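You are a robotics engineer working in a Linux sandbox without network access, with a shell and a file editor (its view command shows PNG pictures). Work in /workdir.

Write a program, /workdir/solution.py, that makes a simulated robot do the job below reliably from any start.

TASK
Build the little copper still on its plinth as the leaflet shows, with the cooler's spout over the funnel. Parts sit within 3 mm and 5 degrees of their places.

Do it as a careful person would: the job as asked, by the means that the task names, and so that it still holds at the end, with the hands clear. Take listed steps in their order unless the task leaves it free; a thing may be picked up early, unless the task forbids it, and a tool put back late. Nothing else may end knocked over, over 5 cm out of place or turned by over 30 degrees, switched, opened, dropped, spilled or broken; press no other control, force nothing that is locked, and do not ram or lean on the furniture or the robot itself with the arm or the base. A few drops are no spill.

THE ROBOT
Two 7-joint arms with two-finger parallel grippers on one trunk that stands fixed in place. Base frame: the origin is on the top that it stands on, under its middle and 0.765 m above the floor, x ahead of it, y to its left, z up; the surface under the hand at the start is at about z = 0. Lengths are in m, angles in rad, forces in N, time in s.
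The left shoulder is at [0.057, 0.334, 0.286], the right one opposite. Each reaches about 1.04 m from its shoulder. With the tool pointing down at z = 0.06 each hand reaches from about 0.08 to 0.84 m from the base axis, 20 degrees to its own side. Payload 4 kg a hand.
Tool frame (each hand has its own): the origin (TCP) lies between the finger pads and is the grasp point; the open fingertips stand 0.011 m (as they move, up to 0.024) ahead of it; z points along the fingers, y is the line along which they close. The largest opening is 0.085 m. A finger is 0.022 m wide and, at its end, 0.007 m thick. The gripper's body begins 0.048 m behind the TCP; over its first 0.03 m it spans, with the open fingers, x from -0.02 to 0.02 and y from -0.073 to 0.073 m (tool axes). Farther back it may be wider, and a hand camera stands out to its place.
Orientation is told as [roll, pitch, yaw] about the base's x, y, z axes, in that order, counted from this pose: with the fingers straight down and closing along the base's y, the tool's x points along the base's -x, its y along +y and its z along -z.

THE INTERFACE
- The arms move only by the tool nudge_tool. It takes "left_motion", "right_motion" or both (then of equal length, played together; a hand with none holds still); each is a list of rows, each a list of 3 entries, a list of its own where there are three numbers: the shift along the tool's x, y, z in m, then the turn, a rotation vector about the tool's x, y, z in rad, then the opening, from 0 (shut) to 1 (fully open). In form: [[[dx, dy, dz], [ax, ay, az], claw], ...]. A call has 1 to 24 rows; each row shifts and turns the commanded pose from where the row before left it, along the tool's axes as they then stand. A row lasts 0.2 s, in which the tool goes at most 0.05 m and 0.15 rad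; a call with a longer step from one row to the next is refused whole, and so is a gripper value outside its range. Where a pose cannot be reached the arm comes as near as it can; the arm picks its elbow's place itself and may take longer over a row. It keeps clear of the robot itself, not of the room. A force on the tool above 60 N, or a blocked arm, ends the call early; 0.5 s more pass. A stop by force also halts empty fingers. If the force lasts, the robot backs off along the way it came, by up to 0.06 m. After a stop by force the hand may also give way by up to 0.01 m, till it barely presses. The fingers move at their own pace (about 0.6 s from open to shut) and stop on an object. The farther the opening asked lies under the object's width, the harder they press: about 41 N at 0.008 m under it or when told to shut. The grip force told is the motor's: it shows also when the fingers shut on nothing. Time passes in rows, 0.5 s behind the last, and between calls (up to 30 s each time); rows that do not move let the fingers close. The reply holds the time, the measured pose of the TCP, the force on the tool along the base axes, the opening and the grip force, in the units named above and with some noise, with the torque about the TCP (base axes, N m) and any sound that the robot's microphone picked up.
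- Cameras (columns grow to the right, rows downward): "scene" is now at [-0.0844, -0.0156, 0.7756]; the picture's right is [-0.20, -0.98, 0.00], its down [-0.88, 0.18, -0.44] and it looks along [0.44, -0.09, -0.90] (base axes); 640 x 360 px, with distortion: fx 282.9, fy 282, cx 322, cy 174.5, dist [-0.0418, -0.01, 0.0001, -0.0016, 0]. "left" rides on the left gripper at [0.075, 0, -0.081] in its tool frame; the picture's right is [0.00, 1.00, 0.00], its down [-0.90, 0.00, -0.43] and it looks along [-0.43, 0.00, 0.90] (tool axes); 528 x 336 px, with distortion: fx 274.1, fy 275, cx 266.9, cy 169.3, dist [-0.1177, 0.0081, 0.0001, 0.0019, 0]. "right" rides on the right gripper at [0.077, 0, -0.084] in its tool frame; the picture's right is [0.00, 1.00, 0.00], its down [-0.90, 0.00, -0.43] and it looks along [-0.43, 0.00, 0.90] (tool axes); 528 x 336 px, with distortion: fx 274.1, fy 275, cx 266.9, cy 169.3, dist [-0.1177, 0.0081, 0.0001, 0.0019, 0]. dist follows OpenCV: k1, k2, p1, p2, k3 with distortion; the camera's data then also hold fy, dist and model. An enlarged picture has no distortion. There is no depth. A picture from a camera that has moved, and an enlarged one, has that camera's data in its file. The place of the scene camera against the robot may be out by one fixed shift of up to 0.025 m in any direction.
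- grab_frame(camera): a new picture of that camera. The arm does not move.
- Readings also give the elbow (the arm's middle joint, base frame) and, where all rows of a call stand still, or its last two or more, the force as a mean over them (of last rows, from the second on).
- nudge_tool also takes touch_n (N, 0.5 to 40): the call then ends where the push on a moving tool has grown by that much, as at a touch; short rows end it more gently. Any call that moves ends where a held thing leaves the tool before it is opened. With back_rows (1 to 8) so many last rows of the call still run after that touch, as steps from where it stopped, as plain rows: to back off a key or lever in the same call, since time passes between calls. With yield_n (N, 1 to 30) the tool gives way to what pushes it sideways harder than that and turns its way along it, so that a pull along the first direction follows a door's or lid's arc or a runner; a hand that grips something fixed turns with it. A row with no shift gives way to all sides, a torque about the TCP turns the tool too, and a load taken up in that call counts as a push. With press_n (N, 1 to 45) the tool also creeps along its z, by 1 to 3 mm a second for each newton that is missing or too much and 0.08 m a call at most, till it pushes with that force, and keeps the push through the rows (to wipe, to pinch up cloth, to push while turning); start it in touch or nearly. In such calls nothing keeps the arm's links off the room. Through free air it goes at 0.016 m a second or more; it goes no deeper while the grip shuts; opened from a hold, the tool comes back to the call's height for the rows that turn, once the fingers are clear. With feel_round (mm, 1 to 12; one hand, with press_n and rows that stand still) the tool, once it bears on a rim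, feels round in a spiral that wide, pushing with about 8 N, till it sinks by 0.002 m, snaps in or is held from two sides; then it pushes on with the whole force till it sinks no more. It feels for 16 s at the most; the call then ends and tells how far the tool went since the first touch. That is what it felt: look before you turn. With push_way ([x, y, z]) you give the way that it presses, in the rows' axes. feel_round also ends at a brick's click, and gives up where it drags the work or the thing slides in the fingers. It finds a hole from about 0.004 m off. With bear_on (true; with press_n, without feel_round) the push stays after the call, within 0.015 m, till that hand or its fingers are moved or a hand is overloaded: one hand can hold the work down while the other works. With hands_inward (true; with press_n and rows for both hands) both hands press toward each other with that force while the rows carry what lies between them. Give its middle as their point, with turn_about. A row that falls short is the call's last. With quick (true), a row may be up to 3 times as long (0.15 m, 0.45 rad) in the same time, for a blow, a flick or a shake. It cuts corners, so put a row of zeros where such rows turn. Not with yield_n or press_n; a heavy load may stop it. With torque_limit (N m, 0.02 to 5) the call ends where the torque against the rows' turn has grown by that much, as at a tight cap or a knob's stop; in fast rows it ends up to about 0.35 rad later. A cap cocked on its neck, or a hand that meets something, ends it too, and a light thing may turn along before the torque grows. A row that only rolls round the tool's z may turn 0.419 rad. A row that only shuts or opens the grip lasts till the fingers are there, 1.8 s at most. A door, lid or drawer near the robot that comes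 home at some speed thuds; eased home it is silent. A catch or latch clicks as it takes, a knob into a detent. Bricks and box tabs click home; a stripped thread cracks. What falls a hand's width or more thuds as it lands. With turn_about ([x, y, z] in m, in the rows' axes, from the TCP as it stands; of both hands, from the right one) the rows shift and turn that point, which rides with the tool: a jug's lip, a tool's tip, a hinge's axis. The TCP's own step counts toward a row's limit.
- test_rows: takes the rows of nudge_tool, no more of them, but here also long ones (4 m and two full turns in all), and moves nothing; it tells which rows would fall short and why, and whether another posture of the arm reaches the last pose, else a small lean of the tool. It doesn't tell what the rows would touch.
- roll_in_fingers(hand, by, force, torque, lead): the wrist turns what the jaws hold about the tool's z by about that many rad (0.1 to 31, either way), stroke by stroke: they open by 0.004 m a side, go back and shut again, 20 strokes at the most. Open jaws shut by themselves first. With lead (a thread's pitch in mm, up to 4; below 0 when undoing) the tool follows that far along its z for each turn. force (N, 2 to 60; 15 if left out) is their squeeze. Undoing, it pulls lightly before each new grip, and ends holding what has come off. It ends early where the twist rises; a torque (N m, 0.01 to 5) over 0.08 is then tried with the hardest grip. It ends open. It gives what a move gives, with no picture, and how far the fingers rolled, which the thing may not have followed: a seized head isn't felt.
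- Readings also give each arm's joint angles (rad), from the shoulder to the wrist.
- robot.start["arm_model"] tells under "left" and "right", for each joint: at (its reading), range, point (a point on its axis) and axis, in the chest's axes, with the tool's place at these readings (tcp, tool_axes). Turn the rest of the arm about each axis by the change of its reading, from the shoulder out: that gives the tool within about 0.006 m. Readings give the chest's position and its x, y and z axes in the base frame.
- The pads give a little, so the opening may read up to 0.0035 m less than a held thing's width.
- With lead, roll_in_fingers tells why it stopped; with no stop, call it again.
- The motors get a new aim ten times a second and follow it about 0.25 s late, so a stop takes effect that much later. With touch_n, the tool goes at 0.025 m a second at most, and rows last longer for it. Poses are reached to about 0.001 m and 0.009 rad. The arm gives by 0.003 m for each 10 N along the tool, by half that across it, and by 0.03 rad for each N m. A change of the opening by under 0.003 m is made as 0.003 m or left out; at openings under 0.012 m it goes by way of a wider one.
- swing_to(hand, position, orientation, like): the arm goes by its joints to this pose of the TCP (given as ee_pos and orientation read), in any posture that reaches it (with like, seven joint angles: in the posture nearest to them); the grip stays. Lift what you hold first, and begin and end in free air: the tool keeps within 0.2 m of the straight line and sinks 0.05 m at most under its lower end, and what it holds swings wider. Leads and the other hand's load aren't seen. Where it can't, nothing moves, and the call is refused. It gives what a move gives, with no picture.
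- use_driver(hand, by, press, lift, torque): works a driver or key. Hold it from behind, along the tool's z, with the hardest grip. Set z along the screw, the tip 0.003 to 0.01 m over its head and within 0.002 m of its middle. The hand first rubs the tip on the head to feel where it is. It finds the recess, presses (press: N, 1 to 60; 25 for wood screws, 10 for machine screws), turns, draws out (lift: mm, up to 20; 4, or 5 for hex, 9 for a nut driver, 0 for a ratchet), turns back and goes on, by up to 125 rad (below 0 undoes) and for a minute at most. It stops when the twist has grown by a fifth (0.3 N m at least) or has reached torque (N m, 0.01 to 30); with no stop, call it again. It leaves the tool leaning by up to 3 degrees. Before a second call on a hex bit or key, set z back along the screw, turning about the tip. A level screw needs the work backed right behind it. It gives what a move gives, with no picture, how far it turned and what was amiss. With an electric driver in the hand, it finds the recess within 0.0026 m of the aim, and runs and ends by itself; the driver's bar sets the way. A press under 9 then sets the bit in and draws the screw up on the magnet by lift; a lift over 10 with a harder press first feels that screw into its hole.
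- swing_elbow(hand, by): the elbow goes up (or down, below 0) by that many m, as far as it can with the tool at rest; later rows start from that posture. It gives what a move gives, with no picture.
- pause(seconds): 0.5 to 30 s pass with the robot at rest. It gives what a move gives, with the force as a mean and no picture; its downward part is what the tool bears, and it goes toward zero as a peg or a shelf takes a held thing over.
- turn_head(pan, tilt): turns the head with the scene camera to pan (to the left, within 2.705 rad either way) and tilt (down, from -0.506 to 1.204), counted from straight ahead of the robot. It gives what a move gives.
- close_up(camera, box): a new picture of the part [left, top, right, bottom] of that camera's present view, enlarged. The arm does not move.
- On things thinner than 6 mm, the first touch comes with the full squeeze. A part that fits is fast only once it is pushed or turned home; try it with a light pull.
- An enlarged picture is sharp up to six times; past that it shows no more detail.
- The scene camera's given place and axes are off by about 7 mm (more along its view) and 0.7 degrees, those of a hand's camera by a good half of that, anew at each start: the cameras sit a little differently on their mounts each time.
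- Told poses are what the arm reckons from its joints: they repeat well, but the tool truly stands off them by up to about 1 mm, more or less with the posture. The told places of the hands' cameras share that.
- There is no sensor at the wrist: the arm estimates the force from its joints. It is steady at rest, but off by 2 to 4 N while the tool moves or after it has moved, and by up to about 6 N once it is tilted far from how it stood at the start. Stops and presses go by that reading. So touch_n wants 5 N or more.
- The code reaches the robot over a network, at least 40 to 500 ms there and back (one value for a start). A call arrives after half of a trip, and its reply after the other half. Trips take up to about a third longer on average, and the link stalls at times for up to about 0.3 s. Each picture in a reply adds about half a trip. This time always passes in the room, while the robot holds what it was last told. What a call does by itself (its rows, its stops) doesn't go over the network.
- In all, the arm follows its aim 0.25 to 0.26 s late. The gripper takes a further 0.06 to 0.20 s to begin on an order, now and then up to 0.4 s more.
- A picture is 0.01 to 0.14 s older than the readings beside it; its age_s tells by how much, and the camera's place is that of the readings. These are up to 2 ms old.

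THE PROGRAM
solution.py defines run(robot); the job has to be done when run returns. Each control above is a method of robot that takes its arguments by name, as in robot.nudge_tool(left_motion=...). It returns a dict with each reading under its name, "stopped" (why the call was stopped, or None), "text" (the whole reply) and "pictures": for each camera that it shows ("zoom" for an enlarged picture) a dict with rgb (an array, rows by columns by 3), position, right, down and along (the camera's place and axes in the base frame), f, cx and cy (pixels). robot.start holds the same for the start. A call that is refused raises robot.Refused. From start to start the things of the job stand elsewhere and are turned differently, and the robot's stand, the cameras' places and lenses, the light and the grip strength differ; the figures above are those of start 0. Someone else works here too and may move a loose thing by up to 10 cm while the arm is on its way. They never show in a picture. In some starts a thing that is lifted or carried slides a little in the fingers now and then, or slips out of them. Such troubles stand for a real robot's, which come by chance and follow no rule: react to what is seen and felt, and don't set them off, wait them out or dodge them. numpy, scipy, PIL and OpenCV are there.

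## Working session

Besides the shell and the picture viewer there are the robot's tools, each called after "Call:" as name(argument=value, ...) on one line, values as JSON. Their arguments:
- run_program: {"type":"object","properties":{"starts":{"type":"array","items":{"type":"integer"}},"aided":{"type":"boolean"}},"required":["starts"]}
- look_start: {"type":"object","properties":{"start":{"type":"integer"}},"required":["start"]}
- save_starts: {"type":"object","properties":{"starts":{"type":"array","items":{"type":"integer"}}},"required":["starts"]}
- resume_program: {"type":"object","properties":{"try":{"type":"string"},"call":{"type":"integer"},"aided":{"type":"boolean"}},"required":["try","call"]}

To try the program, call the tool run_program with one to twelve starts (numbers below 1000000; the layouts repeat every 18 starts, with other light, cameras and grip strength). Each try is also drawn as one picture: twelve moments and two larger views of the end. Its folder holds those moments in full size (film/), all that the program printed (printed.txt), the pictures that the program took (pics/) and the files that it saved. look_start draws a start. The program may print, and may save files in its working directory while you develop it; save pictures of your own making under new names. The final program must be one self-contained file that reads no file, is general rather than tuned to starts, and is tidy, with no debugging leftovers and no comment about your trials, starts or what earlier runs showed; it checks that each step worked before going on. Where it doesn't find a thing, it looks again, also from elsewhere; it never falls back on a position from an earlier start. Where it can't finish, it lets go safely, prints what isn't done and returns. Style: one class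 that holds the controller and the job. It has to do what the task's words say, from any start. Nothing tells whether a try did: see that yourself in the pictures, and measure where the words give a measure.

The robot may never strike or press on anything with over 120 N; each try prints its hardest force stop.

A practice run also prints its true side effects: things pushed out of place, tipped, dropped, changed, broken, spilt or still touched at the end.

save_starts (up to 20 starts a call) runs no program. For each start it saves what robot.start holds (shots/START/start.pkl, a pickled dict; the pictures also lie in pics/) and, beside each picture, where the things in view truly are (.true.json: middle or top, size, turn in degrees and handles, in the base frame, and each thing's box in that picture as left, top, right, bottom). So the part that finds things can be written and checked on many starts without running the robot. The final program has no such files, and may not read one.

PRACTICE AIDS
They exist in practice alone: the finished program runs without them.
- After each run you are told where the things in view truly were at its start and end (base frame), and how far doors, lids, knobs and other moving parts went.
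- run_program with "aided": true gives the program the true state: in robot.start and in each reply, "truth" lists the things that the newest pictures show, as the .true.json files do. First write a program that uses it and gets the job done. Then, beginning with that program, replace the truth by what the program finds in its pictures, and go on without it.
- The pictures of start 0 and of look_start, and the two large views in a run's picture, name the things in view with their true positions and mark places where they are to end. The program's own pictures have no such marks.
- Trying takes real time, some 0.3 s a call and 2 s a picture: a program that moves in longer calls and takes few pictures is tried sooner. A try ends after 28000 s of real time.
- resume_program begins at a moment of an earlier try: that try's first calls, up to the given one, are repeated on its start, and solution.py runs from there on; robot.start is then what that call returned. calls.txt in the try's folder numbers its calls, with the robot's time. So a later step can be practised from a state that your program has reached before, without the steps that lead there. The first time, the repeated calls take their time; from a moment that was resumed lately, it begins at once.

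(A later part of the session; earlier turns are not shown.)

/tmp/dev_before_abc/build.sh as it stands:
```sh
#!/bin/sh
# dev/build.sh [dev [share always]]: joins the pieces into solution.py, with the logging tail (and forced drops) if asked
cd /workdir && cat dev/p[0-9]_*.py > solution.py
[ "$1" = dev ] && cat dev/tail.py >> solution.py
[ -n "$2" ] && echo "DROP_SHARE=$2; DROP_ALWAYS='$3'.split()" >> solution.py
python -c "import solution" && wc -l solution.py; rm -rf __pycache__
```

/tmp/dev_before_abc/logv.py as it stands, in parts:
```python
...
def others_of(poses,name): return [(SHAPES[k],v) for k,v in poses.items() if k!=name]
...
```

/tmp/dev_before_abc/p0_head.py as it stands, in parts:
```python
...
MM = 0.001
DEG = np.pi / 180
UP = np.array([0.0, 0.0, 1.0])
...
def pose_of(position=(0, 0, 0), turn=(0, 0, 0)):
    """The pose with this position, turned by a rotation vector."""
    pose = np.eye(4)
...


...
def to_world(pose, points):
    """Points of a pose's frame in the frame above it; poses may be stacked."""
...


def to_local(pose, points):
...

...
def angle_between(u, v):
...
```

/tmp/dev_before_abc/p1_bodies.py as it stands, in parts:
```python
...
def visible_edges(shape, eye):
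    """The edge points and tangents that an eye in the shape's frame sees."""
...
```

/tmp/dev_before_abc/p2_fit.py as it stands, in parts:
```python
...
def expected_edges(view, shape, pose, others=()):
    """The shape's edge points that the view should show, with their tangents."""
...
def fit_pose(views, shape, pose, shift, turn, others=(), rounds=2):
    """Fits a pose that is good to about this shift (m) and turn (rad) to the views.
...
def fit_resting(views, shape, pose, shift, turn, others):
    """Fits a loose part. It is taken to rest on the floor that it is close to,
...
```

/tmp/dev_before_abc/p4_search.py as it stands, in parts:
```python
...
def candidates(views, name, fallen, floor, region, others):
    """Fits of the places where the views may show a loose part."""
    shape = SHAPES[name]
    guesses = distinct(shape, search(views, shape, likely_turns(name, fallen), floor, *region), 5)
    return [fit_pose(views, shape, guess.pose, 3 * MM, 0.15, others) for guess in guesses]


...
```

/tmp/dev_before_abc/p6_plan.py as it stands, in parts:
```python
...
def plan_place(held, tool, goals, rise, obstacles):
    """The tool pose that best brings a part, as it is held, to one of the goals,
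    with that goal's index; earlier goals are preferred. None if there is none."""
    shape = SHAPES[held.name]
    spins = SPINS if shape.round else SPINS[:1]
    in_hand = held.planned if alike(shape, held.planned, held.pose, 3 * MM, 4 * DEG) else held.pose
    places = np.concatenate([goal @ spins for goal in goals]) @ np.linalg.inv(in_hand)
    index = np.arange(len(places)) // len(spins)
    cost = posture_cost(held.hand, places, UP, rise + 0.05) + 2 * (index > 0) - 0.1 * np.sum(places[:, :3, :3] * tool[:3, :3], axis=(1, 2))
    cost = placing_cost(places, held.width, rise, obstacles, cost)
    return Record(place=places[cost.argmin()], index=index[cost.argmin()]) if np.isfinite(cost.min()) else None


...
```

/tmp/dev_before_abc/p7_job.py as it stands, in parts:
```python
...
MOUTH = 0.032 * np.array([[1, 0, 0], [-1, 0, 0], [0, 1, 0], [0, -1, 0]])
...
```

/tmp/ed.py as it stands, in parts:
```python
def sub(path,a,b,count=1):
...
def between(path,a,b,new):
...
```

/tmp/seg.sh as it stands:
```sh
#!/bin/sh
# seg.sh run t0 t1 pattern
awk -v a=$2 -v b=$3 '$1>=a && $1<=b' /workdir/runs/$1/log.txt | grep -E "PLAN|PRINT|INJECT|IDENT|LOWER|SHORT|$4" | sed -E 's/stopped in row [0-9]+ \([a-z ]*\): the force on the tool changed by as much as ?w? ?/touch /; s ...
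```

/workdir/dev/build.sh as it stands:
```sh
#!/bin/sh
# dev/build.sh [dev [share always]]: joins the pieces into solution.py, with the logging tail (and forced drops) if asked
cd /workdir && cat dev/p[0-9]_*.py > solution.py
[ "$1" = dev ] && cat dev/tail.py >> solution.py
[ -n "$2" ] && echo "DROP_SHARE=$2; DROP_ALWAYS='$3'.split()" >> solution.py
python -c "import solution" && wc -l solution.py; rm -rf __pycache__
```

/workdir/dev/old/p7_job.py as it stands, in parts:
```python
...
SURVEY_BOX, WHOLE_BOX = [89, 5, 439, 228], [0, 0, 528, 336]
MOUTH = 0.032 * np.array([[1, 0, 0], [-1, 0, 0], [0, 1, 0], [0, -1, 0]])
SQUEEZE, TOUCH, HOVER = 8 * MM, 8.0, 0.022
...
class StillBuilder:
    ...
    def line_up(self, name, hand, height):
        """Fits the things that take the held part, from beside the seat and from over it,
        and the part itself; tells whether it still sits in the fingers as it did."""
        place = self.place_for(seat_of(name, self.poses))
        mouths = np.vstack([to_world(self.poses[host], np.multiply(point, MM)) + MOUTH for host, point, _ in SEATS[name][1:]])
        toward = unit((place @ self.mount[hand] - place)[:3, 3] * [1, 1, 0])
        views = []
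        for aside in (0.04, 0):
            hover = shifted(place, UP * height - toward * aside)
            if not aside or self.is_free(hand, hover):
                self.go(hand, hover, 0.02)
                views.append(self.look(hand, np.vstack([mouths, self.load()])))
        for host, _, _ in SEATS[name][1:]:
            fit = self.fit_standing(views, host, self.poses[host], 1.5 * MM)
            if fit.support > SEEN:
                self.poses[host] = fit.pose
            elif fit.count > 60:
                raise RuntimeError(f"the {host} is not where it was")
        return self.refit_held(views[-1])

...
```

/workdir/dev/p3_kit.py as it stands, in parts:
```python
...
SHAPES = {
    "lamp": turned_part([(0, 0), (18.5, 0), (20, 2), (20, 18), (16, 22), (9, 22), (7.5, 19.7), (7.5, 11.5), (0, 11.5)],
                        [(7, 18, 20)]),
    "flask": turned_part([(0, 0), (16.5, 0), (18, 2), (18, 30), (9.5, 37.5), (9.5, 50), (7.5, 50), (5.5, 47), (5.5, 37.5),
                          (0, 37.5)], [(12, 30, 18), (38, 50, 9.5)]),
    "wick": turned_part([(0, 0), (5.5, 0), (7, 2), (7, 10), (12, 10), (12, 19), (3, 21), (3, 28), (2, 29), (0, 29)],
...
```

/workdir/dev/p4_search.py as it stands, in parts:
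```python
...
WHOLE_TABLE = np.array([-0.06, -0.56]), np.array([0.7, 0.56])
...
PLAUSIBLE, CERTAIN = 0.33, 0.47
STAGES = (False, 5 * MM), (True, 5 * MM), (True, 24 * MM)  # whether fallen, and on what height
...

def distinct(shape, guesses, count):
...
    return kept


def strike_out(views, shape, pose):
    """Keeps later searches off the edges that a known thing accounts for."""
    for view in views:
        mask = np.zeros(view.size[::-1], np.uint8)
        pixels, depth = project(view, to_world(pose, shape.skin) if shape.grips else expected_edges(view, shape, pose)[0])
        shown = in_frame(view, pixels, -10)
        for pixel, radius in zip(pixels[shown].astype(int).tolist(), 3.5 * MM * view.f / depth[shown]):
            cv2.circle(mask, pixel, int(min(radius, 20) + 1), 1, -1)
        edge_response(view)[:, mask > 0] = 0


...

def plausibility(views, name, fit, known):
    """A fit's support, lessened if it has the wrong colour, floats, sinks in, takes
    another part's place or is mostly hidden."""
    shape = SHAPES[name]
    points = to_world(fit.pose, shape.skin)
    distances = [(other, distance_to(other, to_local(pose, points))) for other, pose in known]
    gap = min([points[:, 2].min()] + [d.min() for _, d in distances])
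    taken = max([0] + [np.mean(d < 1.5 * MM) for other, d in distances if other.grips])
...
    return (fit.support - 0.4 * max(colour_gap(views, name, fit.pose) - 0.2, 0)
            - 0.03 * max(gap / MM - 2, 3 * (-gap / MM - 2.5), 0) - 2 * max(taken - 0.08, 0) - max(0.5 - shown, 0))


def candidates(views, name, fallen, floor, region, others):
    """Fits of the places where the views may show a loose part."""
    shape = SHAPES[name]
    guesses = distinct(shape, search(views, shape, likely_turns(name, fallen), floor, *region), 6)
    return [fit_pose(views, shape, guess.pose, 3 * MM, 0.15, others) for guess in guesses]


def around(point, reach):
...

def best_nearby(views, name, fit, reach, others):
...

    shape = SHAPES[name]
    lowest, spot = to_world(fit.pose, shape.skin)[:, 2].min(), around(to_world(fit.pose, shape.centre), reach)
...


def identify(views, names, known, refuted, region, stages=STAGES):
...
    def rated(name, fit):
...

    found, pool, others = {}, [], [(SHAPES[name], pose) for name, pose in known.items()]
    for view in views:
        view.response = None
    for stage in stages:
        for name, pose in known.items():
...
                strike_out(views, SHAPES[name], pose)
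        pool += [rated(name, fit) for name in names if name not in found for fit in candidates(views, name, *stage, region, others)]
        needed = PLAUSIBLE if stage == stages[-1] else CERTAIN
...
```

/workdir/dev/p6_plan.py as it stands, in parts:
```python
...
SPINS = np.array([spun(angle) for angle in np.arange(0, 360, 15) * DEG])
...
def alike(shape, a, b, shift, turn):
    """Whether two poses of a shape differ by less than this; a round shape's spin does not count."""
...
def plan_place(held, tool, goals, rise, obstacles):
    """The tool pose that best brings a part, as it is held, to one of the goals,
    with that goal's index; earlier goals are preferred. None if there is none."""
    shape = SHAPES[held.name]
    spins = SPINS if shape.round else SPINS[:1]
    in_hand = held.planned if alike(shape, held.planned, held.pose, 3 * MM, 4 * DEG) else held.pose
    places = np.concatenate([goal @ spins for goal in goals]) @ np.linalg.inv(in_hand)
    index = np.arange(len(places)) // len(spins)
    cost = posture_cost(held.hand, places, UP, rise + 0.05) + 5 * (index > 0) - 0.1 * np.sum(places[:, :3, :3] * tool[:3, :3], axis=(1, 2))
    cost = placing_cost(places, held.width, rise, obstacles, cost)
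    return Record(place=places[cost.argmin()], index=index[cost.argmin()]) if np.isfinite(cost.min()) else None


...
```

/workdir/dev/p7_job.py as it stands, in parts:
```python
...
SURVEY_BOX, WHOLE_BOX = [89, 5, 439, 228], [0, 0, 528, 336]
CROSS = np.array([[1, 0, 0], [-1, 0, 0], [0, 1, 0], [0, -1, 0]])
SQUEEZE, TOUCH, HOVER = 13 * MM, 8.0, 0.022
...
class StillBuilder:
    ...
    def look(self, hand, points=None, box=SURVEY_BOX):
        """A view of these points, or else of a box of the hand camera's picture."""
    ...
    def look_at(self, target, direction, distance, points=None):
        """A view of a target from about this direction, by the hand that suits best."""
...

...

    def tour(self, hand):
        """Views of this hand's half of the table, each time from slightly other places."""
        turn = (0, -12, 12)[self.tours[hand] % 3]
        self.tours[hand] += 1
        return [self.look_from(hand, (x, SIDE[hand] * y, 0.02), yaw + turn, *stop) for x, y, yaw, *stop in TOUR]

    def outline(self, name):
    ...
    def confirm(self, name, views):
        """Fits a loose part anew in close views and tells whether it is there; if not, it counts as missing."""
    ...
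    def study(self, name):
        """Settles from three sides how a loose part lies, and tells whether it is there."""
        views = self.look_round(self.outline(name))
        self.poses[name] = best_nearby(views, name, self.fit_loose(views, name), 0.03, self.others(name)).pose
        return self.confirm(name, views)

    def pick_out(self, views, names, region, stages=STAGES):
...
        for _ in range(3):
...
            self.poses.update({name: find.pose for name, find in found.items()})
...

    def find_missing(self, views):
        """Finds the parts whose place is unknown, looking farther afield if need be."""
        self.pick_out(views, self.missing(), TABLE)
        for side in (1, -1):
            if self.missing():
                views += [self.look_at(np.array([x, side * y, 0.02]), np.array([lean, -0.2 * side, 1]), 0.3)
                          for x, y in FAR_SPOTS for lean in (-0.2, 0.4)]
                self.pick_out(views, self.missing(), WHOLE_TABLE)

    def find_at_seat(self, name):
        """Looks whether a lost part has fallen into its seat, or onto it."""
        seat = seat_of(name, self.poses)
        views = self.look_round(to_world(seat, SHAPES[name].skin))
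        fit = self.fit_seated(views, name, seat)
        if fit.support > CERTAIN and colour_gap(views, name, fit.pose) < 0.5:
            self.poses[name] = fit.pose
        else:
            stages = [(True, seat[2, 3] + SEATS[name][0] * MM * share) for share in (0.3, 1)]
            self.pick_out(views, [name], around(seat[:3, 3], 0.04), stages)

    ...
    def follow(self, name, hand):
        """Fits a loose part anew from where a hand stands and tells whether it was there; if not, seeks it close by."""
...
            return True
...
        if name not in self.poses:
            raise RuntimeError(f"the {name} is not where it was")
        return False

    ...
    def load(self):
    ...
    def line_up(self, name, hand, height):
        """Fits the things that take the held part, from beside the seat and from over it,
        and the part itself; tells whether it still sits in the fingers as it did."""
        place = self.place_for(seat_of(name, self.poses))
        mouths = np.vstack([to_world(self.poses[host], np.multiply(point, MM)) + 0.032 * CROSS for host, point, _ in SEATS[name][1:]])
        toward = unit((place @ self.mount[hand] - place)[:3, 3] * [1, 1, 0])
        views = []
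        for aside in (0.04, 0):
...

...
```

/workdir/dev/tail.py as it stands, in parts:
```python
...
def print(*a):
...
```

```bash
cd /workdir; export OMP_NUM_THREADS=1 OPENBLAS_NUM_THREADS=1; cat > /tmp/e6.py <<'EOF'
import sys; sys.path.insert(0,'/tmp')
from ed import *
between('p4_search.py','def distinct(','def strike_out(','''def distinct(shape, guesses, count):
    """The best few guesses that differ in place or in direction; a second one at a place counts for less."""
    centres = np.array([to_world(guess.pose, shape.centre) for guess in guesses])
    axes, scores = np.array([guess.pose[:3, 2] for guess in guesses]), np.array([guess.score for guess in guesses])
    kept, least = [], max(0.5 * scores.max(), 0)
    while len(kept) < count and scores[best := scores.argmax()] >= least:
        kept.append(guesses[best])
        near = np.linalg.norm(centres - centres[best], axis=1) < 0.012
        scores[near] = np.where(angle_between(axes[near], axes[best]) < 18 * DEG, -1, 0.9 * scores[near])
    return kept


''')
sub('p4_search.py','floor, *region), 5)','floor, *region), 6)')
between('p4_search.py','def times_seen(','def plausibility(','')
sub('p4_search.py','''    shown = min(times_seen(views, shape, fit), fit.count / (1 + sum(len(expected_edges(view, shape, fit.pose)[0]) for view in views)))
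''','''    shown = fit.count / (1 + sum(len(expected_edges(view, shape, fit.pose)[0]) for view in views))
''')
between('p4_search.py','def best_nearby(','        pool += ','''def best_nearby(views, name, fit, reach, others):
    """The most plausible of a fit and of the other ways in which the part may lie about there, upside down among them."""
    def best_of(*fits):
        return max(fits, key=lambda fit: plausibility(views, name, fit, others))

    shape = SHAPES[name]
    lowest, spot = to_world(fit.pose, shape.skin)[:, 2].min(), around(to_world(fit.pose, shape.centre), reach)
    fit = best_of(fit, *candidates(views, name, True, lowest, spot, others))
    turned_over = fit.pose @ pose_of(UP * sum(shape.grips[0][:2]) * MM, (np.pi, 0, 0))
    return best_of(fit, fit_pose(views, shape, turned_over, 2 * MM, 0.1, others))


def identify(views, names, known, refuted, region, stages=STAGES):
    """The fits of those of the named loose parts that the views show in a region. A place counts for
    less if under three views show it or if it was refuted before; doubtful ones wait for the last stage."""
    def rated(name, fit):
        shape, score = SHAPES[name], plausibility(views, name, fit, others)
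        unseen = 1 - fit.count / (3 * len(visible_edges(shape, to_local(fit.pose, views[-1].camera[:3, 3]))[0]))
        doubts = sum(alike(shape, fit.pose, pose, 0.03, np.inf) for pose in refuted[name])
        return Record(name=name, fit=fit, score=score - max(unseen, 0) * max(score - PLAUSIBLE + 0.03, 0) - 0.07 * doubts)

    found, pool, others = {}, [], [(SHAPES[name], pose) for name, pose in known.items()]
    for view in views:
        view.response = None
    for stage in stages:
        for name, pose in known.items():
            if stage[0] or "tray" not in name:  # an upright part may stand in a tray's bush
                strike_out(views, SHAPES[name], pose)
''')
between('p7_job.py','    def look_round(','    def tour(','''    def look_round(self, points):
        """Close views of these points from three sides."""
        middle = (points.min(axis=0) + points.max(axis=0)) / 2
        return [self.look_at(middle, UP + 0.55 * way, 0.22, points) for way in SPINS[::8, :3, 0]]

''')
sub('p7_job.py','self.look_round(SHAPES[name], self.poses[name])','self.look_round(self.outline(name))',2)
sub('p7_job.py','self.look_round(SHAPES[name], seat)','self.look_round(to_world(seat, SHAPES[name].skin))')
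between('p7_job.py','    def pick_out(','    def find_missing(','''    def pick_out(self, views, names, region, stages=STAGES):
        """Seeks these parts in the views and studies each doubtful find; after a false one it seeks again."""
        for _ in range(3):
            found = identify(views, names, self.poses, self.refuted, region, stages) if names else {}
            self.poses.update({name: find.pose for name, find in found.items()})
            names = [name for name, find in found.items() if find.score < CERTAIN and not self.study(name)]

''')
between('p7_job.py','''        spot = around(to_world(self.poses[name]''','        if name not in self.poses:\n            raise RuntimeError(f"the {name} is not where','''        centre = to_world(self.poses[name], SHAPES[name].centre)
        if self.confirm(name, [self.look(hand, self.outline(name))]):
            return True
        views = [self.look(hand, box=WHOLE_BOX), *self.look_round(centre + 0.11 * CROSS)]
        self.pick_out(views, [name], around(centre, 0.11))
''')
sub('p7_job.py','MOUTH = 0.032 * np.array(','CROSS = np.array(')
sub('p7_job.py','+ MOUTH for','+ 0.032 * CROSS for')
sub('p7_job.py','''        if name not in self.poses:
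            raise RuntimeError(f"the {name} is not found")''','''        if name not in self.poses:
            self.refuted[name].clear()
            raise RuntimeError(f"the {name} is not found")''')
sub('p6_plan.py','+ 2 * (index > 0)','+ 5 * (index > 0)')
sub('fake.py','self.look_round(SHAPES[name],self.poses[name])','self.look_round(self.outline(name))')
EOF
python /tmp/e6.py; dev/build.sh dev; cat > /tmp/q3.py <<'EOF'
import sys,re,time; sys.path.insert(0,'/workdir/dev')
from logv import *
from collections import defaultdict
L=load('022_start3'); txt=open('/workdir/runs/022_start3/log.txt').read()
def looks(f): return [int(k) for t,k in re.findall(r'^ *([\d.]+) c\d+ +look \w #(\d+)',txt,re.M) if f(float(t))]
ks=looks(lambda t:1900<t<2099 and not 1968<t<2036); name='thermometer'; S=SHAPES[name]
views=[view(L['pics'][k]) for k in ks]; known={k:v for k,v in L['pics'][ks[-1]]['poses'].items() if k!=name}
ref=defaultdict(list)
for _ in range(2):
    t=time.time(); f=identify(views,[name],known,ref,WHOLE_TABLE); print({n:(to_world(x.pose,S.centre),angle_between(x.pose[:3,2],UP)/DEG,x.score) for n,x in f.items()},time.time()-t)
    if f: ref[name].append(f[name].pose)
ks=looks(lambda t:1802<t<1827); views=[view(L['pics'][k]) for k in ks]; P=L['pics'][ks[-1]]['poses']; oth=others_of(P,name)
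f=best_nearby(views,name,fit_resting(views,S,P[name],2*MM,0.06,oth),0.03,oth); print(ks,to_world(f.pose,S.centre),angle_between(f.pose[:3,2],UP)/DEG,f.support,plausibility(views,name,f,oth))
EOF
(python /tmp/q3.py > /tmp/i0.txt 2>&1; timeout 400 python /tmp/idt.py 022_start14 022_start9 > /tmp/i1.txt 2>&1) & timeout 570 python /tmp/idt.py 021_start2 022_start3 022_start12 > /tmp/i2.txt 2>&1; wait; cat /tmp/i0.txt /tmp/i1.txt /tmp/i2.txt
```

```text
1905 solution.py
{'thermometer': (array([0.5576, 0.2665, 0.0131]), np.float64(90.50836689236088), np.float64(0.4077926208771259))} 46.74534606933594
{'thermometer': (array([ 0.4775, -0.1316,  0.0329]), np.float64(31.07283079228611), np.float64(0.3578849650670539))} 46.392776012420654
[293, 294, 295] [ 0.5405 -0.4149  0.0086] 54.05269251613723 0.7511755899363992 0.7511755899363992
022_start14 102s lamp 0.65 flas 0.52 wick 0.67 funn 0.70 stov 0.45 pede 0.52 boil 0.54 tub 0.60 seal 0.61 coil 0.56 colu 0.60 bask 0.48 head 0.55 pipe 0.56 ther 0.73
022_start9 106s lamp 0.49 flas 0.64 wick 0.59 funn 0.71 stov 0.46 pede 0.66 boil 0.51 tub 0.58 seal 0.49 coil 0.52 colu 0.50 bask 0.50 head 0.64 pipe 0.50 ther 0.55
021_start2 104s lamp 0.58 flas 0.53 wick 0.68 funn 0.65 stov 0.48 pede 0.61 boil 0.49 tub 0.61 seal 0.61 coil 0.44 colu 0.61 bask 0.54 head 0.59 pipe 0.53 ther 0.72
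022_start3 96s lamp 0.67 flas 0.68 wick 0.59 funn 0.75 stov 0.57 pede 0.60 boil 0.66 tub 0.64 seal 0.70 coil 0.50 colu 0.67 bask 0.65 head 0.65 pipe 0.50 ther 0.61
022_start12 198s lamp 0.70 flas 0.46 wick 0.72 funn 0.60 stov 0.55 pede 0.55 boil 0.60 tub 0.54 seal 0.71 coil 0.47 colu 0.72 bask 0.65 head 0.53 pipe 0.46 ther 0.77
```

```bash
cd /workdir; dev/build.sh dev; tail -1 solution.py | cut -c1-80
```

```text
1905 solution.py
    open('log.txt','w').write('\n'.join(LOG)+'\n'); pickle.dump(dict(pics=PICS,m
```

Call:
run_program(starts=[18,19,20,21,22,23])

```text
start 18: the program ran to its end; ended at 1048 s after 534 calls; force stops 0; side effects: none; picture: runs/023_start18/film.png
truly, at the start (base frame, m): copper still plinth middle [0.284, 0.018, 0.015], turned -90.0 degrees; spirit lamp middle [0.205, 0.21, 0.019], turned -91.0 degrees; wick holder middle [0.178, 0.275, 0.023], turned -150.0 degrees; still stove middle [0.197, 0.354, 0.035], turned -48.0 degrees; still boiler middle [0.428, 0.383, 0.046], turned -51.0 degrees; still seal ring middle [0.297, 0.357, 0.013], turned -91.0 degrees; still column middle [0.296, 0.223, 0.031], turned 93.0 degrees; lavender basket middle [0.369, 0.21, 0.034], turned 48.0 degrees; still head middle [0.353, -0.252, 0.038], turned -97.0 degrees; lavender water flask middle [0.167, -0.247, 0.033], turned 78.0 degrees; tiny enamel funnel middle [0.306, -0.161, 0.015], turned 137.0 degrees; cooler pedestal middle [0.194, -0.347, 0.048], turned -91.0 degrees; little cooler tub middle [0.314, -0.353, 0.042], turned -76.0 degrees; cooling coil middle [0.254, -0.258, 0.045], turned 172.0 degrees; swan neck pipe middle [0.414, -0.279, 0.051], turned -91.0 degrees; still thermometer middle [0.46, 0.282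, 0.012], turned -93.0 degrees
truly, at the end (base frame, m): copper still plinth middle [0.284, 0.019, 0.015], turned -90.0 degrees; still stove middle [0.305, 0.084, 0.049], turned -63.0 degrees; still boiler middle [0.305, 0.085, 0.106], turned -51.0 degrees; still seal ring middle [0.306, 0.085, 0.13], turned -91.0 degrees; still column middle [0.305, 0.085, 0.157], turned 93.0 degrees; lavender basket middle [0.307, 0.086, 0.169], turned 49.0 degrees; still head middle [0.305, 0.086, 0.203], turned -97.0 degrees; lavender water flask middle [0.248, -0.056, 0.047], turned 76.0 degrees; tiny enamel funnel middle [0.247, -0.056, 0.075], turned 137.0 degrees; cooler pedestal middle [0.306, -0.056, 0.062], turned -84.0 degrees; little cooler tub middle [0.29, -0.055, 0.128], turned -90.0 degrees; cooling coil middle [0.305, -0.054, 0.143], turned -89.0 degrees; swan neck pipe middle [0.305, 0.016, 0.212], turned -90.0 degrees; still thermometer middle [0.306, 0.087, 0.251], turned -167.0 degrees
1048 The still is built.
built 15 sim 1048 real 1474

start 19: the program ran to its end; ended at 908 s after 541 calls; force stops 0; side effects: none; picture: runs/023_start19/film.png
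truly, at the start (base frame, m): copper still plinth middle [0.281, -0.007, 0.015], turned -88.0 degrees; spirit lamp middle [0.205, 0.21, 0.019], turned -91.0 degrees; wick holder middle [0.25, 0.3, 0.023], turned 175.0 degrees; still stove middle [0.209, 0.359, 0.035], turned -91.0 degrees; still boiler middle [0.45, 0.312, 0.046], turned -31.0 degrees; still seal ring middle [0.309, 0.396, 0.012], turned 21.0 degrees; still column middle [0.297, 0.209, 0.031], turned -91.0 degrees; lavender basket middle [0.395, 0.215, 0.034], turned -91.0 degrees; still head middle [0.354, -0.224, 0.038], turned 85.0 degrees; lavender water flask middle [0.263, -0.209, 0.033], turned 100.0 degrees; tiny enamel funnel middle [0.151, -0.263, 0.015], turned 23.0 degrees; cooler pedestal middle [0.194, -0.347, 0.048], turned -91.0 degrees; little cooler tub middle [0.312, -0.381, 0.042], turned 46.0 degrees; cooling coil middle [0.271, -0.272, 0.045], turned -91.0 degrees; swan neck pipe middle [0.414, -0.279, 0.051], turned -91.0 degrees; still thermometer middle [0.294, 0.268, 0.02], turned -14.0 degrees
truly, at the end (base frame, m): copper still plinth middle [0.281, -0.007, 0.015], turned -88.0 degrees; still stove middle [0.302, 0.058, 0.049], turned -104.0 degrees; still boiler middle [0.302, 0.058, 0.106], turned -30.0 degrees; still seal ring middle [0.302, 0.057, 0.13], turned 19.0 degrees; still column middle [0.302, 0.058, 0.157], turned -90.0 degrees; lavender basket middle [0.302, 0.057, 0.169], turned -89.0 degrees; still head middle [0.303, 0.057, 0.203], turned 87.0 degrees; lavender water flask middle [0.248, -0.083, 0.047], turned 100.0 degrees; tiny enamel funnel middle [0.248, -0.083, 0.075], turned 25.0 degrees; cooler pedestal middle [0.306, -0.082, 0.062],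 turned -89.0 degrees; little cooler tub middle [0.29, -0.082, 0.129], turned -88.0 degrees; cooling coil middle [0.307, -0.082, 0.143], turned -87.0 degrees; swan neck pipe middle [0.305, -0.012, 0.212], turned -88.0 degrees; still thermometer middle [0.303, 0.058, 0.251], turned 77.0 degrees
908 The still is built.
built 15 sim 908 real 1255

start 20: the program ran to its end; ended at 1033 s after 595 calls; force stops 0; side effects: none; picture: runs/023_start20/film.png
truly, at the start (base frame, m): copper still plinth middle [0.275, 0.004, 0.015], turned -91.0 degrees; spirit lamp middle [0.164, 0.223, 0.018], turned -109.0 degrees; wick holder middle [0.229, 0.261, 0.023], turned 41.0 degrees; still stove middle [0.183, 0.395, 0.032], turned -60.0 degrees; still boiler middle [0.427, 0.404, 0.043], turned -33.0 degrees; still seal ring middle [0.298, 0.357, 0.013], turned -91.0 degrees; still column middle [0.319, 0.185, 0.031], turned -114.0 degrees; lavender basket middle [0.402, 0.25, 0.034], turned -177.0 degrees; still head middle [0.349, -0.21, 0.038], turned 99.0 degrees; lavender water flask middle [0.268, -0.141, 0.028], turned -75.0 degrees; tiny enamel funnel middle [0.166, -0.217, 0.023], turned -46.0 degrees; cooler pedestal middle [0.211, -0.384, 0.048], turned -138.0 degrees; little cooler tub middle [0.314, -0.354, 0.042], turned -76.0 degrees; cooling coil middle [0.271, -0.272, 0.045], turned -91.0 degrees; swan neck pipe middle [0.414, -0.279, 0.051], turned -91.0 degrees; still thermometer middle [0.276, 0.282, 0.02], turned -91.0 degrees
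truly, at the end (base frame, m): copper still plinth middle [0.275, 0.004, 0.015], turned -91.0 degrees; still stove middle [0.298, 0.068, 0.049], turned -61.0 degrees; still boiler middle [0.299, 0.068, 0.106], turned -36.0 degrees; still seal ring middle [0.299, 0.067, 0.13], turned -93.0 degrees; still column middle [0.299, 0.068, 0.157], turned -116.0 degrees; lavender basket middle [0.3, 0.068, 0.169], turned -178.0 degrees; still head middle [0.299, 0.068, 0.203], turned 97.0 degrees; lavender water flask middle [0.238, -0.07, 0.047], turned -21.0 degrees; tiny enamel funnel middle [0.237, -0.07, 0.075], turned -45.0 degrees; cooler pedestal middle [0.296, -0.071, 0.062], turned -139.0 degrees; little cooler tub middle [0.28, -0.07, 0.129], turned -92.0 degrees; cooling coil middle [0.296, -0.07, 0.143], turned -91.0 degrees; swan neck pipe middle [0.298, -0.001, 0.212], turned -91.0 degrees; still thermometer middle [0.3, 0.069, 0.251], turned -3.0 degrees
488 the tub slipped out of the fingers
1033 The still is built.
built 15 sim 1033 real 1449

start 21: the program ran to its end; ended at 1144 s after 634 calls; force stops 0; side effects: none; picture: runs/023_start21/film.png
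truly, at the start (base frame, m): copper still plinth middle [0.275, -0.046, 0.015], turned -91.0 degrees; spirit lamp middle [0.218, 0.126, 0.019], turned -145.0 degrees; wick holder middle [0.194, 0.213, 0.023], turned 149.0 degrees; still stove middle [0.202, 0.357, 0.033], turned -142.0 degrees; still boiler middle [0.449, 0.297, 0.046], turned 10.0 degrees; still seal ring middle [0.298, 0.307, 0.013], turned -91.0 degrees; still column middle [0.297, 0.159, 0.031], turned -91.0 degrees; lavender basket middle [0.367, 0.191, 0.034], turned -96.0 degrees; still head middle [0.237, -0.241, 0.038], turned 68.0 degrees; lavender water flask middle [0.121, -0.24, 0.018], turned -87.0 degrees; tiny enamel funnel middle [0.189, -0.319, 0.023], turned -91.0 degrees; cooler pedestal middle [0.205, -0.475, 0.022], turned -9.0 degrees; little cooler tub middle [0.352, -0.314, 0.042], turned -3.0 degrees; cooling coil middle [0.271, -0.322, 0.045], turned -91.0 degrees; swan neck pipe middle [0.414, -0.329, 0.051], turned -91.0 degrees; still thermometer middle [0.172, 0.271, 0.02], turned -57.0 degrees
truly, at the end (base frame, m): copper still plinth middle [0.275, -0.046, 0.015], turned -91.0 degrees; still stove middle [0.298, 0.019, 0.049], turned -140.0 degrees; still boiler middle [0.297, 0.019, 0.106], turned 8.0 degrees; still seal ring middle [0.297, 0.02, 0.13], turned -92.0 degrees; still column middle [0.297, 0.02, 0.157], turned -93.0 degrees; lavender basket middle [0.298, 0.02, 0.169], turned -98.0 degrees; still head middle [0.296, 0.02, 0.203], turned 66.0 degrees; lavender water flask middle [0.237, -0.12, 0.047], turned 156.0 degrees; tiny enamel funnel middle [0.238, -0.119, 0.075], turned -92.0 degrees; cooler pedestal middle [0.295, -0.122, 0.062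], turned -177.0 degrees; little cooler tub middle [0.279, -0.121, 0.129], turned -91.0 degrees; cooling coil middle [0.294, -0.12, 0.143], turned -90.0 degrees; swan neck pipe middle [0.294, -0.05, 0.212], turned -91.0 degrees; still thermometer middle [0.295, 0.021, 0.251], turned 4.0 degrees
456 the stove is not where it was
1144 The still is built.
built 15 sim 1144 real 1617

start 22: the program ran to its end; ended at 1981 s after 817 calls; force stops 0; side effects: none; picture: runs/023_start22/film.png
truly, at the start (base frame, m): copper still plinth middle [0.278, -0.109, 0.015], turned -89.0 degrees; spirit lamp middle [0.205, 0.11, 0.019], turned -91.0 degrees; wick holder middle [0.175, 0.2, 0.023], turned 158.0 degrees; still stove middle [0.165, 0.279, 0.032], turned -62.0 degrees; still boiler middle [0.426, 0.278, 0.046], turned 167.0 degrees; still seal ring middle [0.3, 0.246, 0.013], turned -79.0 degrees; still column middle [0.297, 0.109, 0.031], turned -91.0 degrees; lavender basket middle [0.395, 0.095, 0.034], turned 20.0 degrees; still head middle [0.331, -0.304, 0.038], turned -91.0 degrees; lavender water flask middle [0.151, -0.224, 0.018], turned 15.0 degrees; tiny enamel funnel middle [0.208, -0.414, 0.023], turned -173.0 degrees; little cooler tub middle [0.314, -0.453, 0.042], turned -76.0 degrees; cooling coil middle [0.259, -0.345, 0.045], turned 86.0 degrees; swan neck pipe middle [0.414, -0.379, 0.051], turned -91.0 degrees; still thermometer middle [0.276, 0.182, 0.02], turned -91.0 degrees; little copper still leaflet middle [0.545, -0.102, 0.133], turned -90.0 degrees
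truly, at the end (base frame, m): copper still plinth middle [0.278, -0.109, 0.015], turned -89.0 degrees; still stove middle [0.299, -0.044, 0.049], turned -50.0 degrees; still boiler middle [0.299, -0.044, 0.106], turned 169.0 degrees; still seal ring middle [0.299, -0.043, 0.13], turned -78.0 degrees; still column middle [0.299, -0.044, 0.157], turned -91.0 degrees; lavender basket middle [0.299, -0.045, 0.169], turned 21.0 degrees; still head middle [0.3, -0.044, 0.203], turned -90.0 degrees; lavender water flask middle [0.244, -0.185, 0.047], turned -13.0 degrees; tiny enamel funnel middle [0.245, -0.185, 0.075], turned -171.0 degrees; cooler pedestal middle [0.302, -0.184, 0.062], turned -170.0 degrees; little cooler tub middle [0.286, -0.184, 0.129], turned -89.0 degrees; cooling coil middle [0.302, -0.185, 0.143], turned -89.0 degrees; swan neck pipe middle [0.302, -0.114, 0.212], turned -89.0 degrees; still thermometer middle [0.301, -0.044, 0.251], turned -12.0 degrees; right little copper still parts board middle [0.299, -0.377, 0.035], turned -91.0 degrees
674 the right hand finds no free way
1278 no grip can take the seal
1424 no grip can take the seal
1981 The still is built.
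built 15 sim 1981 real 2629

start 23: the program ran to its end; ended at 415 s after 190 calls; force stops 0; side effects: none; picture: runs/023_start23/film.png
truly, at the start (base frame, m): copper still plinth middle [0.277, 0.019, 0.015], turned -84.0 degrees; spirit lamp middle [0.212, 0.228, 0.019], turned -91.0 degrees; wick holder middle [0.18, 0.288, 0.023], turned -145.0 degrees; still stove middle [0.196, 0.376, 0.035], turned -108.0 degrees; still boiler middle [0.392, 0.399, 0.046], turned -63.0 degrees; still seal ring middle [0.278, 0.364, 0.013], turned 8.0 degrees; still column middle [0.466, 0.291, 0.029], turned 96.0 degrees; lavender basket middle [0.386, 0.266, 0.034], turned -157.0 degrees; still head middle [0.331, -0.204, 0.038], turned -91.0 degrees; lavender water flask middle [0.247, -0.192, 0.033], turned 54.0 degrees; tiny enamel funnel middle [0.137, -0.309, 0.011], turned 68.0 degrees; cooler pedestal middle [0.198, -0.425, 0.022], turned -164.0 degrees; little cooler tub middle [0.319, -0.39, 0.043], turned 149.0 degrees; cooling coil middle [0.146, -0.195, 0.042], turned 89.0 degrees; swan neck pipe middle [0.414, -0.279, 0.051], turned -91.0 degrees; still thermometer middle [0.326, 0.296, 0.02], turned -85.0 degrees
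truly, at the end (base frame, m): copper still plinth middle [0.277, 0.019, 0.015], turned -84.0 degrees; spirit lamp middle [0.294, 0.086, 0.033], turned -84.0 degrees; wick holder middle [0.294, 0.086, 0.049], turned -141.0 degrees; still stove middle [0.196, 0.376, 0.035], turned -108.0 degrees; still boiler middle [0.392, 0.399, 0.046], turned -63.0 degrees; still seal ring middle [0.278, 0.364, 0.013], turned 8.0 degrees; still column middle [0.466, 0.291, 0.029], turned 96.0 degrees; lavender basket middle [0.386, 0.266, 0.034], turned -157.0 degrees; still head middle [0.331, -0.204, 0.038], turned -91.0 degrees; lavender water flask middle [0.25, -0.059, 0.047], turned 60.0 degrees; tiny enamel funnel middle [0.137, -0.309, 0.011], turned 69.0 degrees; cooler pedestal middle [0.198, -0.425, 0.022], turned -164.0 degrees; little cooler tub middle [0.319, -0.39, 0.043], turned 149.0 degrees; cooling coil middle [0.146, -0.195, 0.042], turned 89.0 degrees; swan neck pipe middle [0.414, -0.279, 0.051], turned -91.0 degrees; still thermometer middle [0.326, 0.296, 0.02], turned -85.0 degrees
379 the funnel does not come free
382 the left arm fell short of where it was sent
385 the left arm fell short of where it was sent
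388 the left arm fell short of where it was sent
391 the left arm fell short of where it was sent
394 the left arm fell short of where it was sent
397 the left arm fell short of where it was sent
414 Not built in: funnel, stove, pedestal, boiler, tub, seal, coil, column, basket, head, pipe, thermometer
built 3 sim 414 real 758
```

```bash
cd /workdir; /tmp/seg.sh 023_start23 345 420 '' 260 | grep -v -E "look|held" | cut -c1-250; grep -n -E "^ *(17[0-9]|18[0-9]) " runs/023_start23/calls.txt | cut -c1-200 | head -5
```

```text
 353.4 c158 move r 30 ok z 360.7 err [-0.4 0.2 0.7] [-2.47 -3.73 -2.01] F [-0.7 0.7 -1.4] w 32.3/0 q [-0.9, 0.1, 0.2, 1.6, -0.0, 1.5, 1.6]
 355.0 c159 move l 2 ok z 360.2 err [-0.22 -0.08 0.26] [ 0.51 -1.91 0.01] F [0.4 1.7 0.1] w 48.3/0 q [-1.0, 0.1, 0.1, 1.6, -0.0, 1.5, 1.6]
 365.9 c161 move l 39 ok z 95.7 err [0.91 0.35 0.09] [-3.2 -2.97 -0.41] F [ 2. 3.5 -0.4] w 48.3/0 q [1.1, 1.1, -0.2, 0.9, -0.3, 1.3, -1.1]
 365.9 c162 unmoved pedestal 0.59/311, coil 0.55/680
 365.9 c163 loose funnel sup 0.74 n 173 [-1.47 0.14 -0.84] [-0.25 4.06 -0.49] tilt 59.3 
 368.3 c164 move l 1 ok z 84.8 err [ 0.77 -0.52 1.03] [-1.2 0.17 1.59] F [ 1.5 1.5 -1. ] w 48.3/0 q [1.1, 1.1, -0.2, 0.8, -0.3, 1.3, -1.1]
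 370.6 c165 move l 1 touch ok z 55.0 err [-0.45 0.26 0.13] [ 0.52 0.16 -0.43] F [ 2.1 1.2 -1.5] w 48.3/0 q [1.1, 1.2, -0.2, 0.9, -0.3, 1.3, -1.1]
 370.6 c166 loose funnel sup 0.78 n 175 [-0.12 0.05 -0.06] [-0.02 0.28 -0.05] tilt 59.0 
 373.2 c168 move l 2 touch ok z 40.2 err [ 0.33 -0.25 -0.58] [0.99 4.29 1.41] F [ 0. 1.3 -1.1] w 48.3/0 q [1.1, 1.2, -0.2, 0.9, -0.4, 1.2, -1.1]
 374.9 c169 move l 1 touch ok z 32.1 err [-0.43 -0.2 -0.13] [0.99 4.29 1.41] F [ 0.7 1.6 -0.4] w 48.3/0 q [1.1, 1.2, -0.2, 0.9, -0.4, 1.2, -1.1]
 376.4 c170 move l 2 ok z 32.3 err [ 0.03 -0.18 0.15] [-1.02 3.02 2.02] F [0.7 1.5 0. ] w 31.9/25 q [1.1, 1.2, -0.2, 0.9, -0.4, 1.2, -1.1]
 378.3 c171 move l 1 ok z 44.4 err [-0.03 0.3 -3.83] [ 0.94 -2.71 1.41] F [ 1.3 2.2 -2.1] w 31.9/25 q [1.1, 1.2, -0.2, 0.9, -0.4, 1.2, -1.1]
 379.4 c172 move l 1 SHORT None z 44.9 err [ -0.13 0.2 -47.33] [ 0.92 -4.71 0.41] F [ 1.5 0.7 -2.3] w 31.9/25 q [1.1, 1.2, -0.2, 0.9, -0.4, 1.2, -1.1]
 379.4 c172 PRINT the funnel does not come free
 382.1 c174 move l 29 SHORT None z 44.9 err [-428.88 -676.38 -25.02] [-64.33 536.03 10.82] F [ 1.4 0.7 -2.3] w 31.9/25 q [1.1, 1.2, -0.2, 0.9, -0.4, 1.2, -1.1]
 382.1 c174 PRINT the left arm fell short of where it was sent
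 385.0 c176 move l 29 SHORT None z 44.9 err [-428.98 -676.38 -25.02] [-64.33 536.03 10.82] F [ 1.4 0.6 -2.3] w 31.9/25 q [1.1, 1.2, -0.2, 0.9, -0.4, 1.2, -1.1]
 385.0 c176 PRINT the left arm fell short of where it was sent
 387.7 c178 move l 29 SHORT None z 44.9 err [-428.88 -676.38 -25.02] [-64.33 536.03 10.82] F [ 1.4 0.6 -2.3] w 31.9/25 q [1.1, 1.2, -0.2, 0.9, -0.4, 1.2, -1.1]
 387.7 c178 PRINT the left arm fell short of where it was sent
 390.7 c180 move l 29 SHORT None z 44.9 err [-428.88 -676.38 -25.02] [-64.33 536.03 10.82] F [ 1.4 0.7 -2.3] w 31.9/25 q [1.1, 1.2, -0.2, 0.9, -0.4, 1.2, -1.1]
 390.7 c180 PRINT the left arm fell short of where it was sent
 393.7 c182 move l 29 SHORT None z 44.9 err [-428.88 -676.38 -25.02] [-64.33 536.03 10.82] F [ 1.4 0.6 -2.2] w 31.9/25 q [1.1, 1.2, -0.2, 0.9, -0.4, 1.2, -1.1]
 393.7 c182 PRINT the left arm fell short of where it was sent
 396.8 c184 move l 29 SHORT None z 44.9 err [-428.88 -676.38 -25.02] [-64.33 536.03 10.82] F [ 1.4 0.7 -2.3] w 31.9/25 q [1.1, 1.2, -0.2, 0.9, -0.4, 1.2, -1.1]
 396.8 c184 PRINT the left arm fell short of where it was sent
 398.6 c185 move l 1 touch SHORT touch z 32.3 err [ 0. -0.1 4.99] [-0.02 -2. -0. ] F [-0.1 2.1 -0.9] w 31.9/25 q [1.1, 1.2, -0.2, 0.9, -0.4, 1.2, -1.1]
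 400.3 c186 move l 2 ok z 32.3 err [-0.1 -0.2 -0.01] [0. 0. 0.] F [-0.2 2. -1. ] w 40.7/0 q [1.1, 1.2, -0.2, 0.9, -0.4, 1.2, -1.1]
 402.6 c187 move l 1 ok z 49.4 err [ 0.06 -0.26 -0.06] [0. 0. 0.] F [ 1.4 -1.2 -1.2] w 40.7/0 q [1.1, 1.2, -0.2, 0.9, -0.3, 1.3, -1.1]
 404.1 c188 move l 1 ok z 92.0 err [ 0.16 0.13 -0.35] [-1.74 -1.99 1.02] F [ 2.7 2.1 -3. ] w 40.7/0 q [1.1, 1.1, -0.2, 0.8, -0.3, 1.4, -1.1]
 414.4 c190 move l 38 ok z 360.0 err [ 0.9 -0.8 0. ] [0.26 4.46 2.01] F [0.4 0.7 1.2] w 40.7/0 q [-1.0, 0.1, 0.1, 1.6, -0.0, 1.5, 1.6]
 414.4 c190 PRINT Not built in: funnel, stove, pedestal, boiler, tub, seal, coil, column, basket, head, pipe, thermometer
170:170 376.4 s nudge_tool
171:171 378.3 s nudge_tool
172:172 379.4 s nudge_tool
173:173 379.7 s close_up
174:174 382.1 s nudge_tool
```

```bash
cd /workdir; /tmp/seg.sh 023_start22 560 1700 'STUDY|loose seal' 200 | grep -v -E "touch SHORT"; echo; /tmp/seg.sh 023_start21 400 600 'STUDY|loose stove' 200 | grep -v -E "touch SHORT"
```

```text
 599.3 c164 STUDY column True pl 0.48 [297.59 108.91 8.04]
 599.3 c164 PLAN lamp right cost 1.5 w 40 open 56 lean 0>0 goal [298.67 -43.52 21.99]
 649.9 c190 LOWER lamp above -0.1 lateral [-0.69 -0.25] F [ 0.3 -0.9 1.9] 
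 654.4 c194 PLAN flask right cost 4.0 w 36 open 52 lean 21>75 goal [ 244.45 -184.83 21.93]
 674.1 c208 PRINT the right hand finds no free way
 685.8 c216 LOWER flask above 0.5 lateral [-0.32 0.45] F [ 0.6 -0.8 1.3] 
 771.7 c254 loose seal sup 0.45 n 2284 [-0.4 0.21 0.34] [-0.76 -0.41 0.01] tilt 178.9 
 771.7 c254 IDENT 1 -> {'column': ([0.298, 0.109, 0.008], 0.42)}
 817.5 c260 STUDY column True pl 0.50 [298.28 109.54 7.95]
 817.5 c260 PLAN flask right cost 4.1 w 36 open 52 lean 45>45 goal [561.37 208.05 0.02]
 860.0 c283 LOWER flask above -1.6 lateral [0.8 0.02] F [-2.1 -1.5 8. ] 
 864.9 c287 PLAN flask left cost 0.0 w 36 open 52 lean 0>0 goal [ 244.5 -184.83 21.81]
 915.6 c313 LOWER flask above 0.2 lateral [-0.06 0.12] F [ 1.1 2.5 -0.8] 
 920.0 c317 PLAN wick right cost 2.8 w 24 open 40 lean 0>0 goal [299.34 -42.65 34.1 ]
 972.5 c344 LOWER wick above 0.3 lateral [-0.42 -0.18] F [ 0.1 -2.3 2.2] 
 976.9 c348 PLAN funnel right cost 1.3 w 32 open 48 lean 30>30 goal [ 243.68 -185.4 59.85]
1014.0 c372 LOWER funnel above 1.0 lateral [0.07 0.56] F [-0.1 -1.2 2.7] 
1018.5 c376 PLAN stove right cost 1.3 w 58 open 74 lean 4>15 goal [297.69 -43.29 22.07]
1061.5 c400 LOWER stove above 0.9 lateral [-0.61 0.07] F [-2.3 -0.1 1.2] 
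1066.7 c404 PLAN pedestal right cost 0.5 w 52 open 68 lean 15>15 goal [ 303.36 -183.33 21.85]
1102.9 c426 LOWER pedestal above 1.2 lateral [-0.31 -0.04] F [-0.4 -0.5 2.1] 
1107.3 c430 PLAN boiler left cost 0.0 w 46 open 62 lean 0>0 goal [300.53 -43.68 68.06]
1149.3 c454 LOWER boiler above 0.4 lateral [ 0.15 -0. ] F [ 0.2 1.9 -4.1] 
1182.5 c467 PLAN tub right cost 0.0 w 58 open 74 lean 0>0 goal [ 303.77 -184.16 94.85]
1228.9 c491 LOWER tub above 1.0 lateral [-0.33 0.04] F [-0.4 -0.9 2.2] 
1278.0 c509 loose seal sup 0.50 n 1145 [ 0.52 -0.29 -0.35] [0.74 0.19 0. ] tilt 179.7 
1278.0 c509 loose seal sup 0.50 n 1145 [-0.07 0.05 -0.53] [-0.14 -0.04 -0. ] tilt 179.7 
1278.0 c509 STUDY seal True pl 0.50 [300.08 245.55 17.11]
1278.0 c509 PRINT no grip can take the seal
1355.4 c541 loose seal sup 0.44 n 2297 [-0.43 -0.1 0.56] [-0.95 -0.65 0.01] tilt 178.5 
1355.4 c541 IDENT 1 -> {'column': ([0.298, 0.109, 0.008], 0.43)}
1399.5 c547 STUDY column True pl 0.49 [298.57 109.34 7.95]
1423.7 c554 loose seal sup 0.52 n 1133 [ 1.78 0.92 -0.58] [ 1.96 1.72 -0.01] tilt 178.8 
1423.7 c554 loose seal sup 0.53 n 1133 [-0.02 0.01 0.75] [-0.18 -0.25 0.01] tilt 0.0 
1423.7 c554 STUDY seal True pl 0.53 [301.52 246.34 7.96]
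1423.7 c554 PRINT no grip can take the seal
1505.8 c587 loose seal sup 0.43 n 2351 [-1.84 -0.71 0.04] [-0. -0. 0.03] tilt 0.0 
1505.8 c587 IDENT 1 -> {'column': ([0.298, 0.109, 0.008], 0.42)}
1550.0 c593 STUDY column True pl 0.48 [298.39 109.59 7.95]
1550.0 c593 PLAN seal right cost 3.5 w 56 open 72 lean 0>0 goal [298.01 -44.65 125.63]
1561.9 c598 loose seal sup 0.64 n 377 [ 1.96 0.87 -0. ] [ 0.01 -0. -0. ] tilt 0.0 
1567.2 c601 loose seal sup 0.75 n 376 [-0.1 -0.04 -0.01] [ 0.01 -0. -0. ] tilt 0.0 
1592.3 c618 LOWER seal above 0.1 lateral [0.03 0.17] F [ 0.5 -1.1 0.9] 
1621.0 c630 PLAN coil right cost 0.7 w 19 open 35 lean 15>15 goal [ 303.45 -184.06 105.75]
1675.6 c655 LOWER coil above 1.2 lateral [0.06 0.07] F [ 0.7 -0.2 2.4] 
1693.7 c663 PLAN column left cost 0.0 w 54 open 70 lean 0>0 goal [299.81 -44.24 134.63]

 415.5 c217 LOWER funnel above 0.4 lateral [ 0.5 -0.02] F [0.3 0. 1.4] 
 419.4 c221 PLAN stove right cost 1.8 w 58 open 74 lean 44>45 goal [297.16 18.91 21.94]
 438.4 c228 loose stove sup 0.05 n 363 [ 1.84 1.91 -0.51] [-0.51 -1.38 -3.36] tilt 82.5 
 455.6 c236 IDENT 1 -> {}
 455.6 c236 PRINT the stove is not where it was
 556.8 c278 IDENT 1 -> {}
 556.8 c278 IDENT 1 -> {'stove': ([0.201, 0.35, 0.007], 0.47)}
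 556.8 c278 PLAN stove left cost 0.8 w 58 open 74 lean 26>30 goal [296.92 18.84 21.99]
 582.2 c286 loose stove sup 0.64 n 371 [ 0.67 0.39 -0.32] [ 0.59 -0.28 0.05] tilt 13.8 
 584.7 c289 loose stove sup 0.70 n 368 [-0.14 -0.04 -0.02] [ 0.11 -0.01 0.01] tilt 13.7 
```

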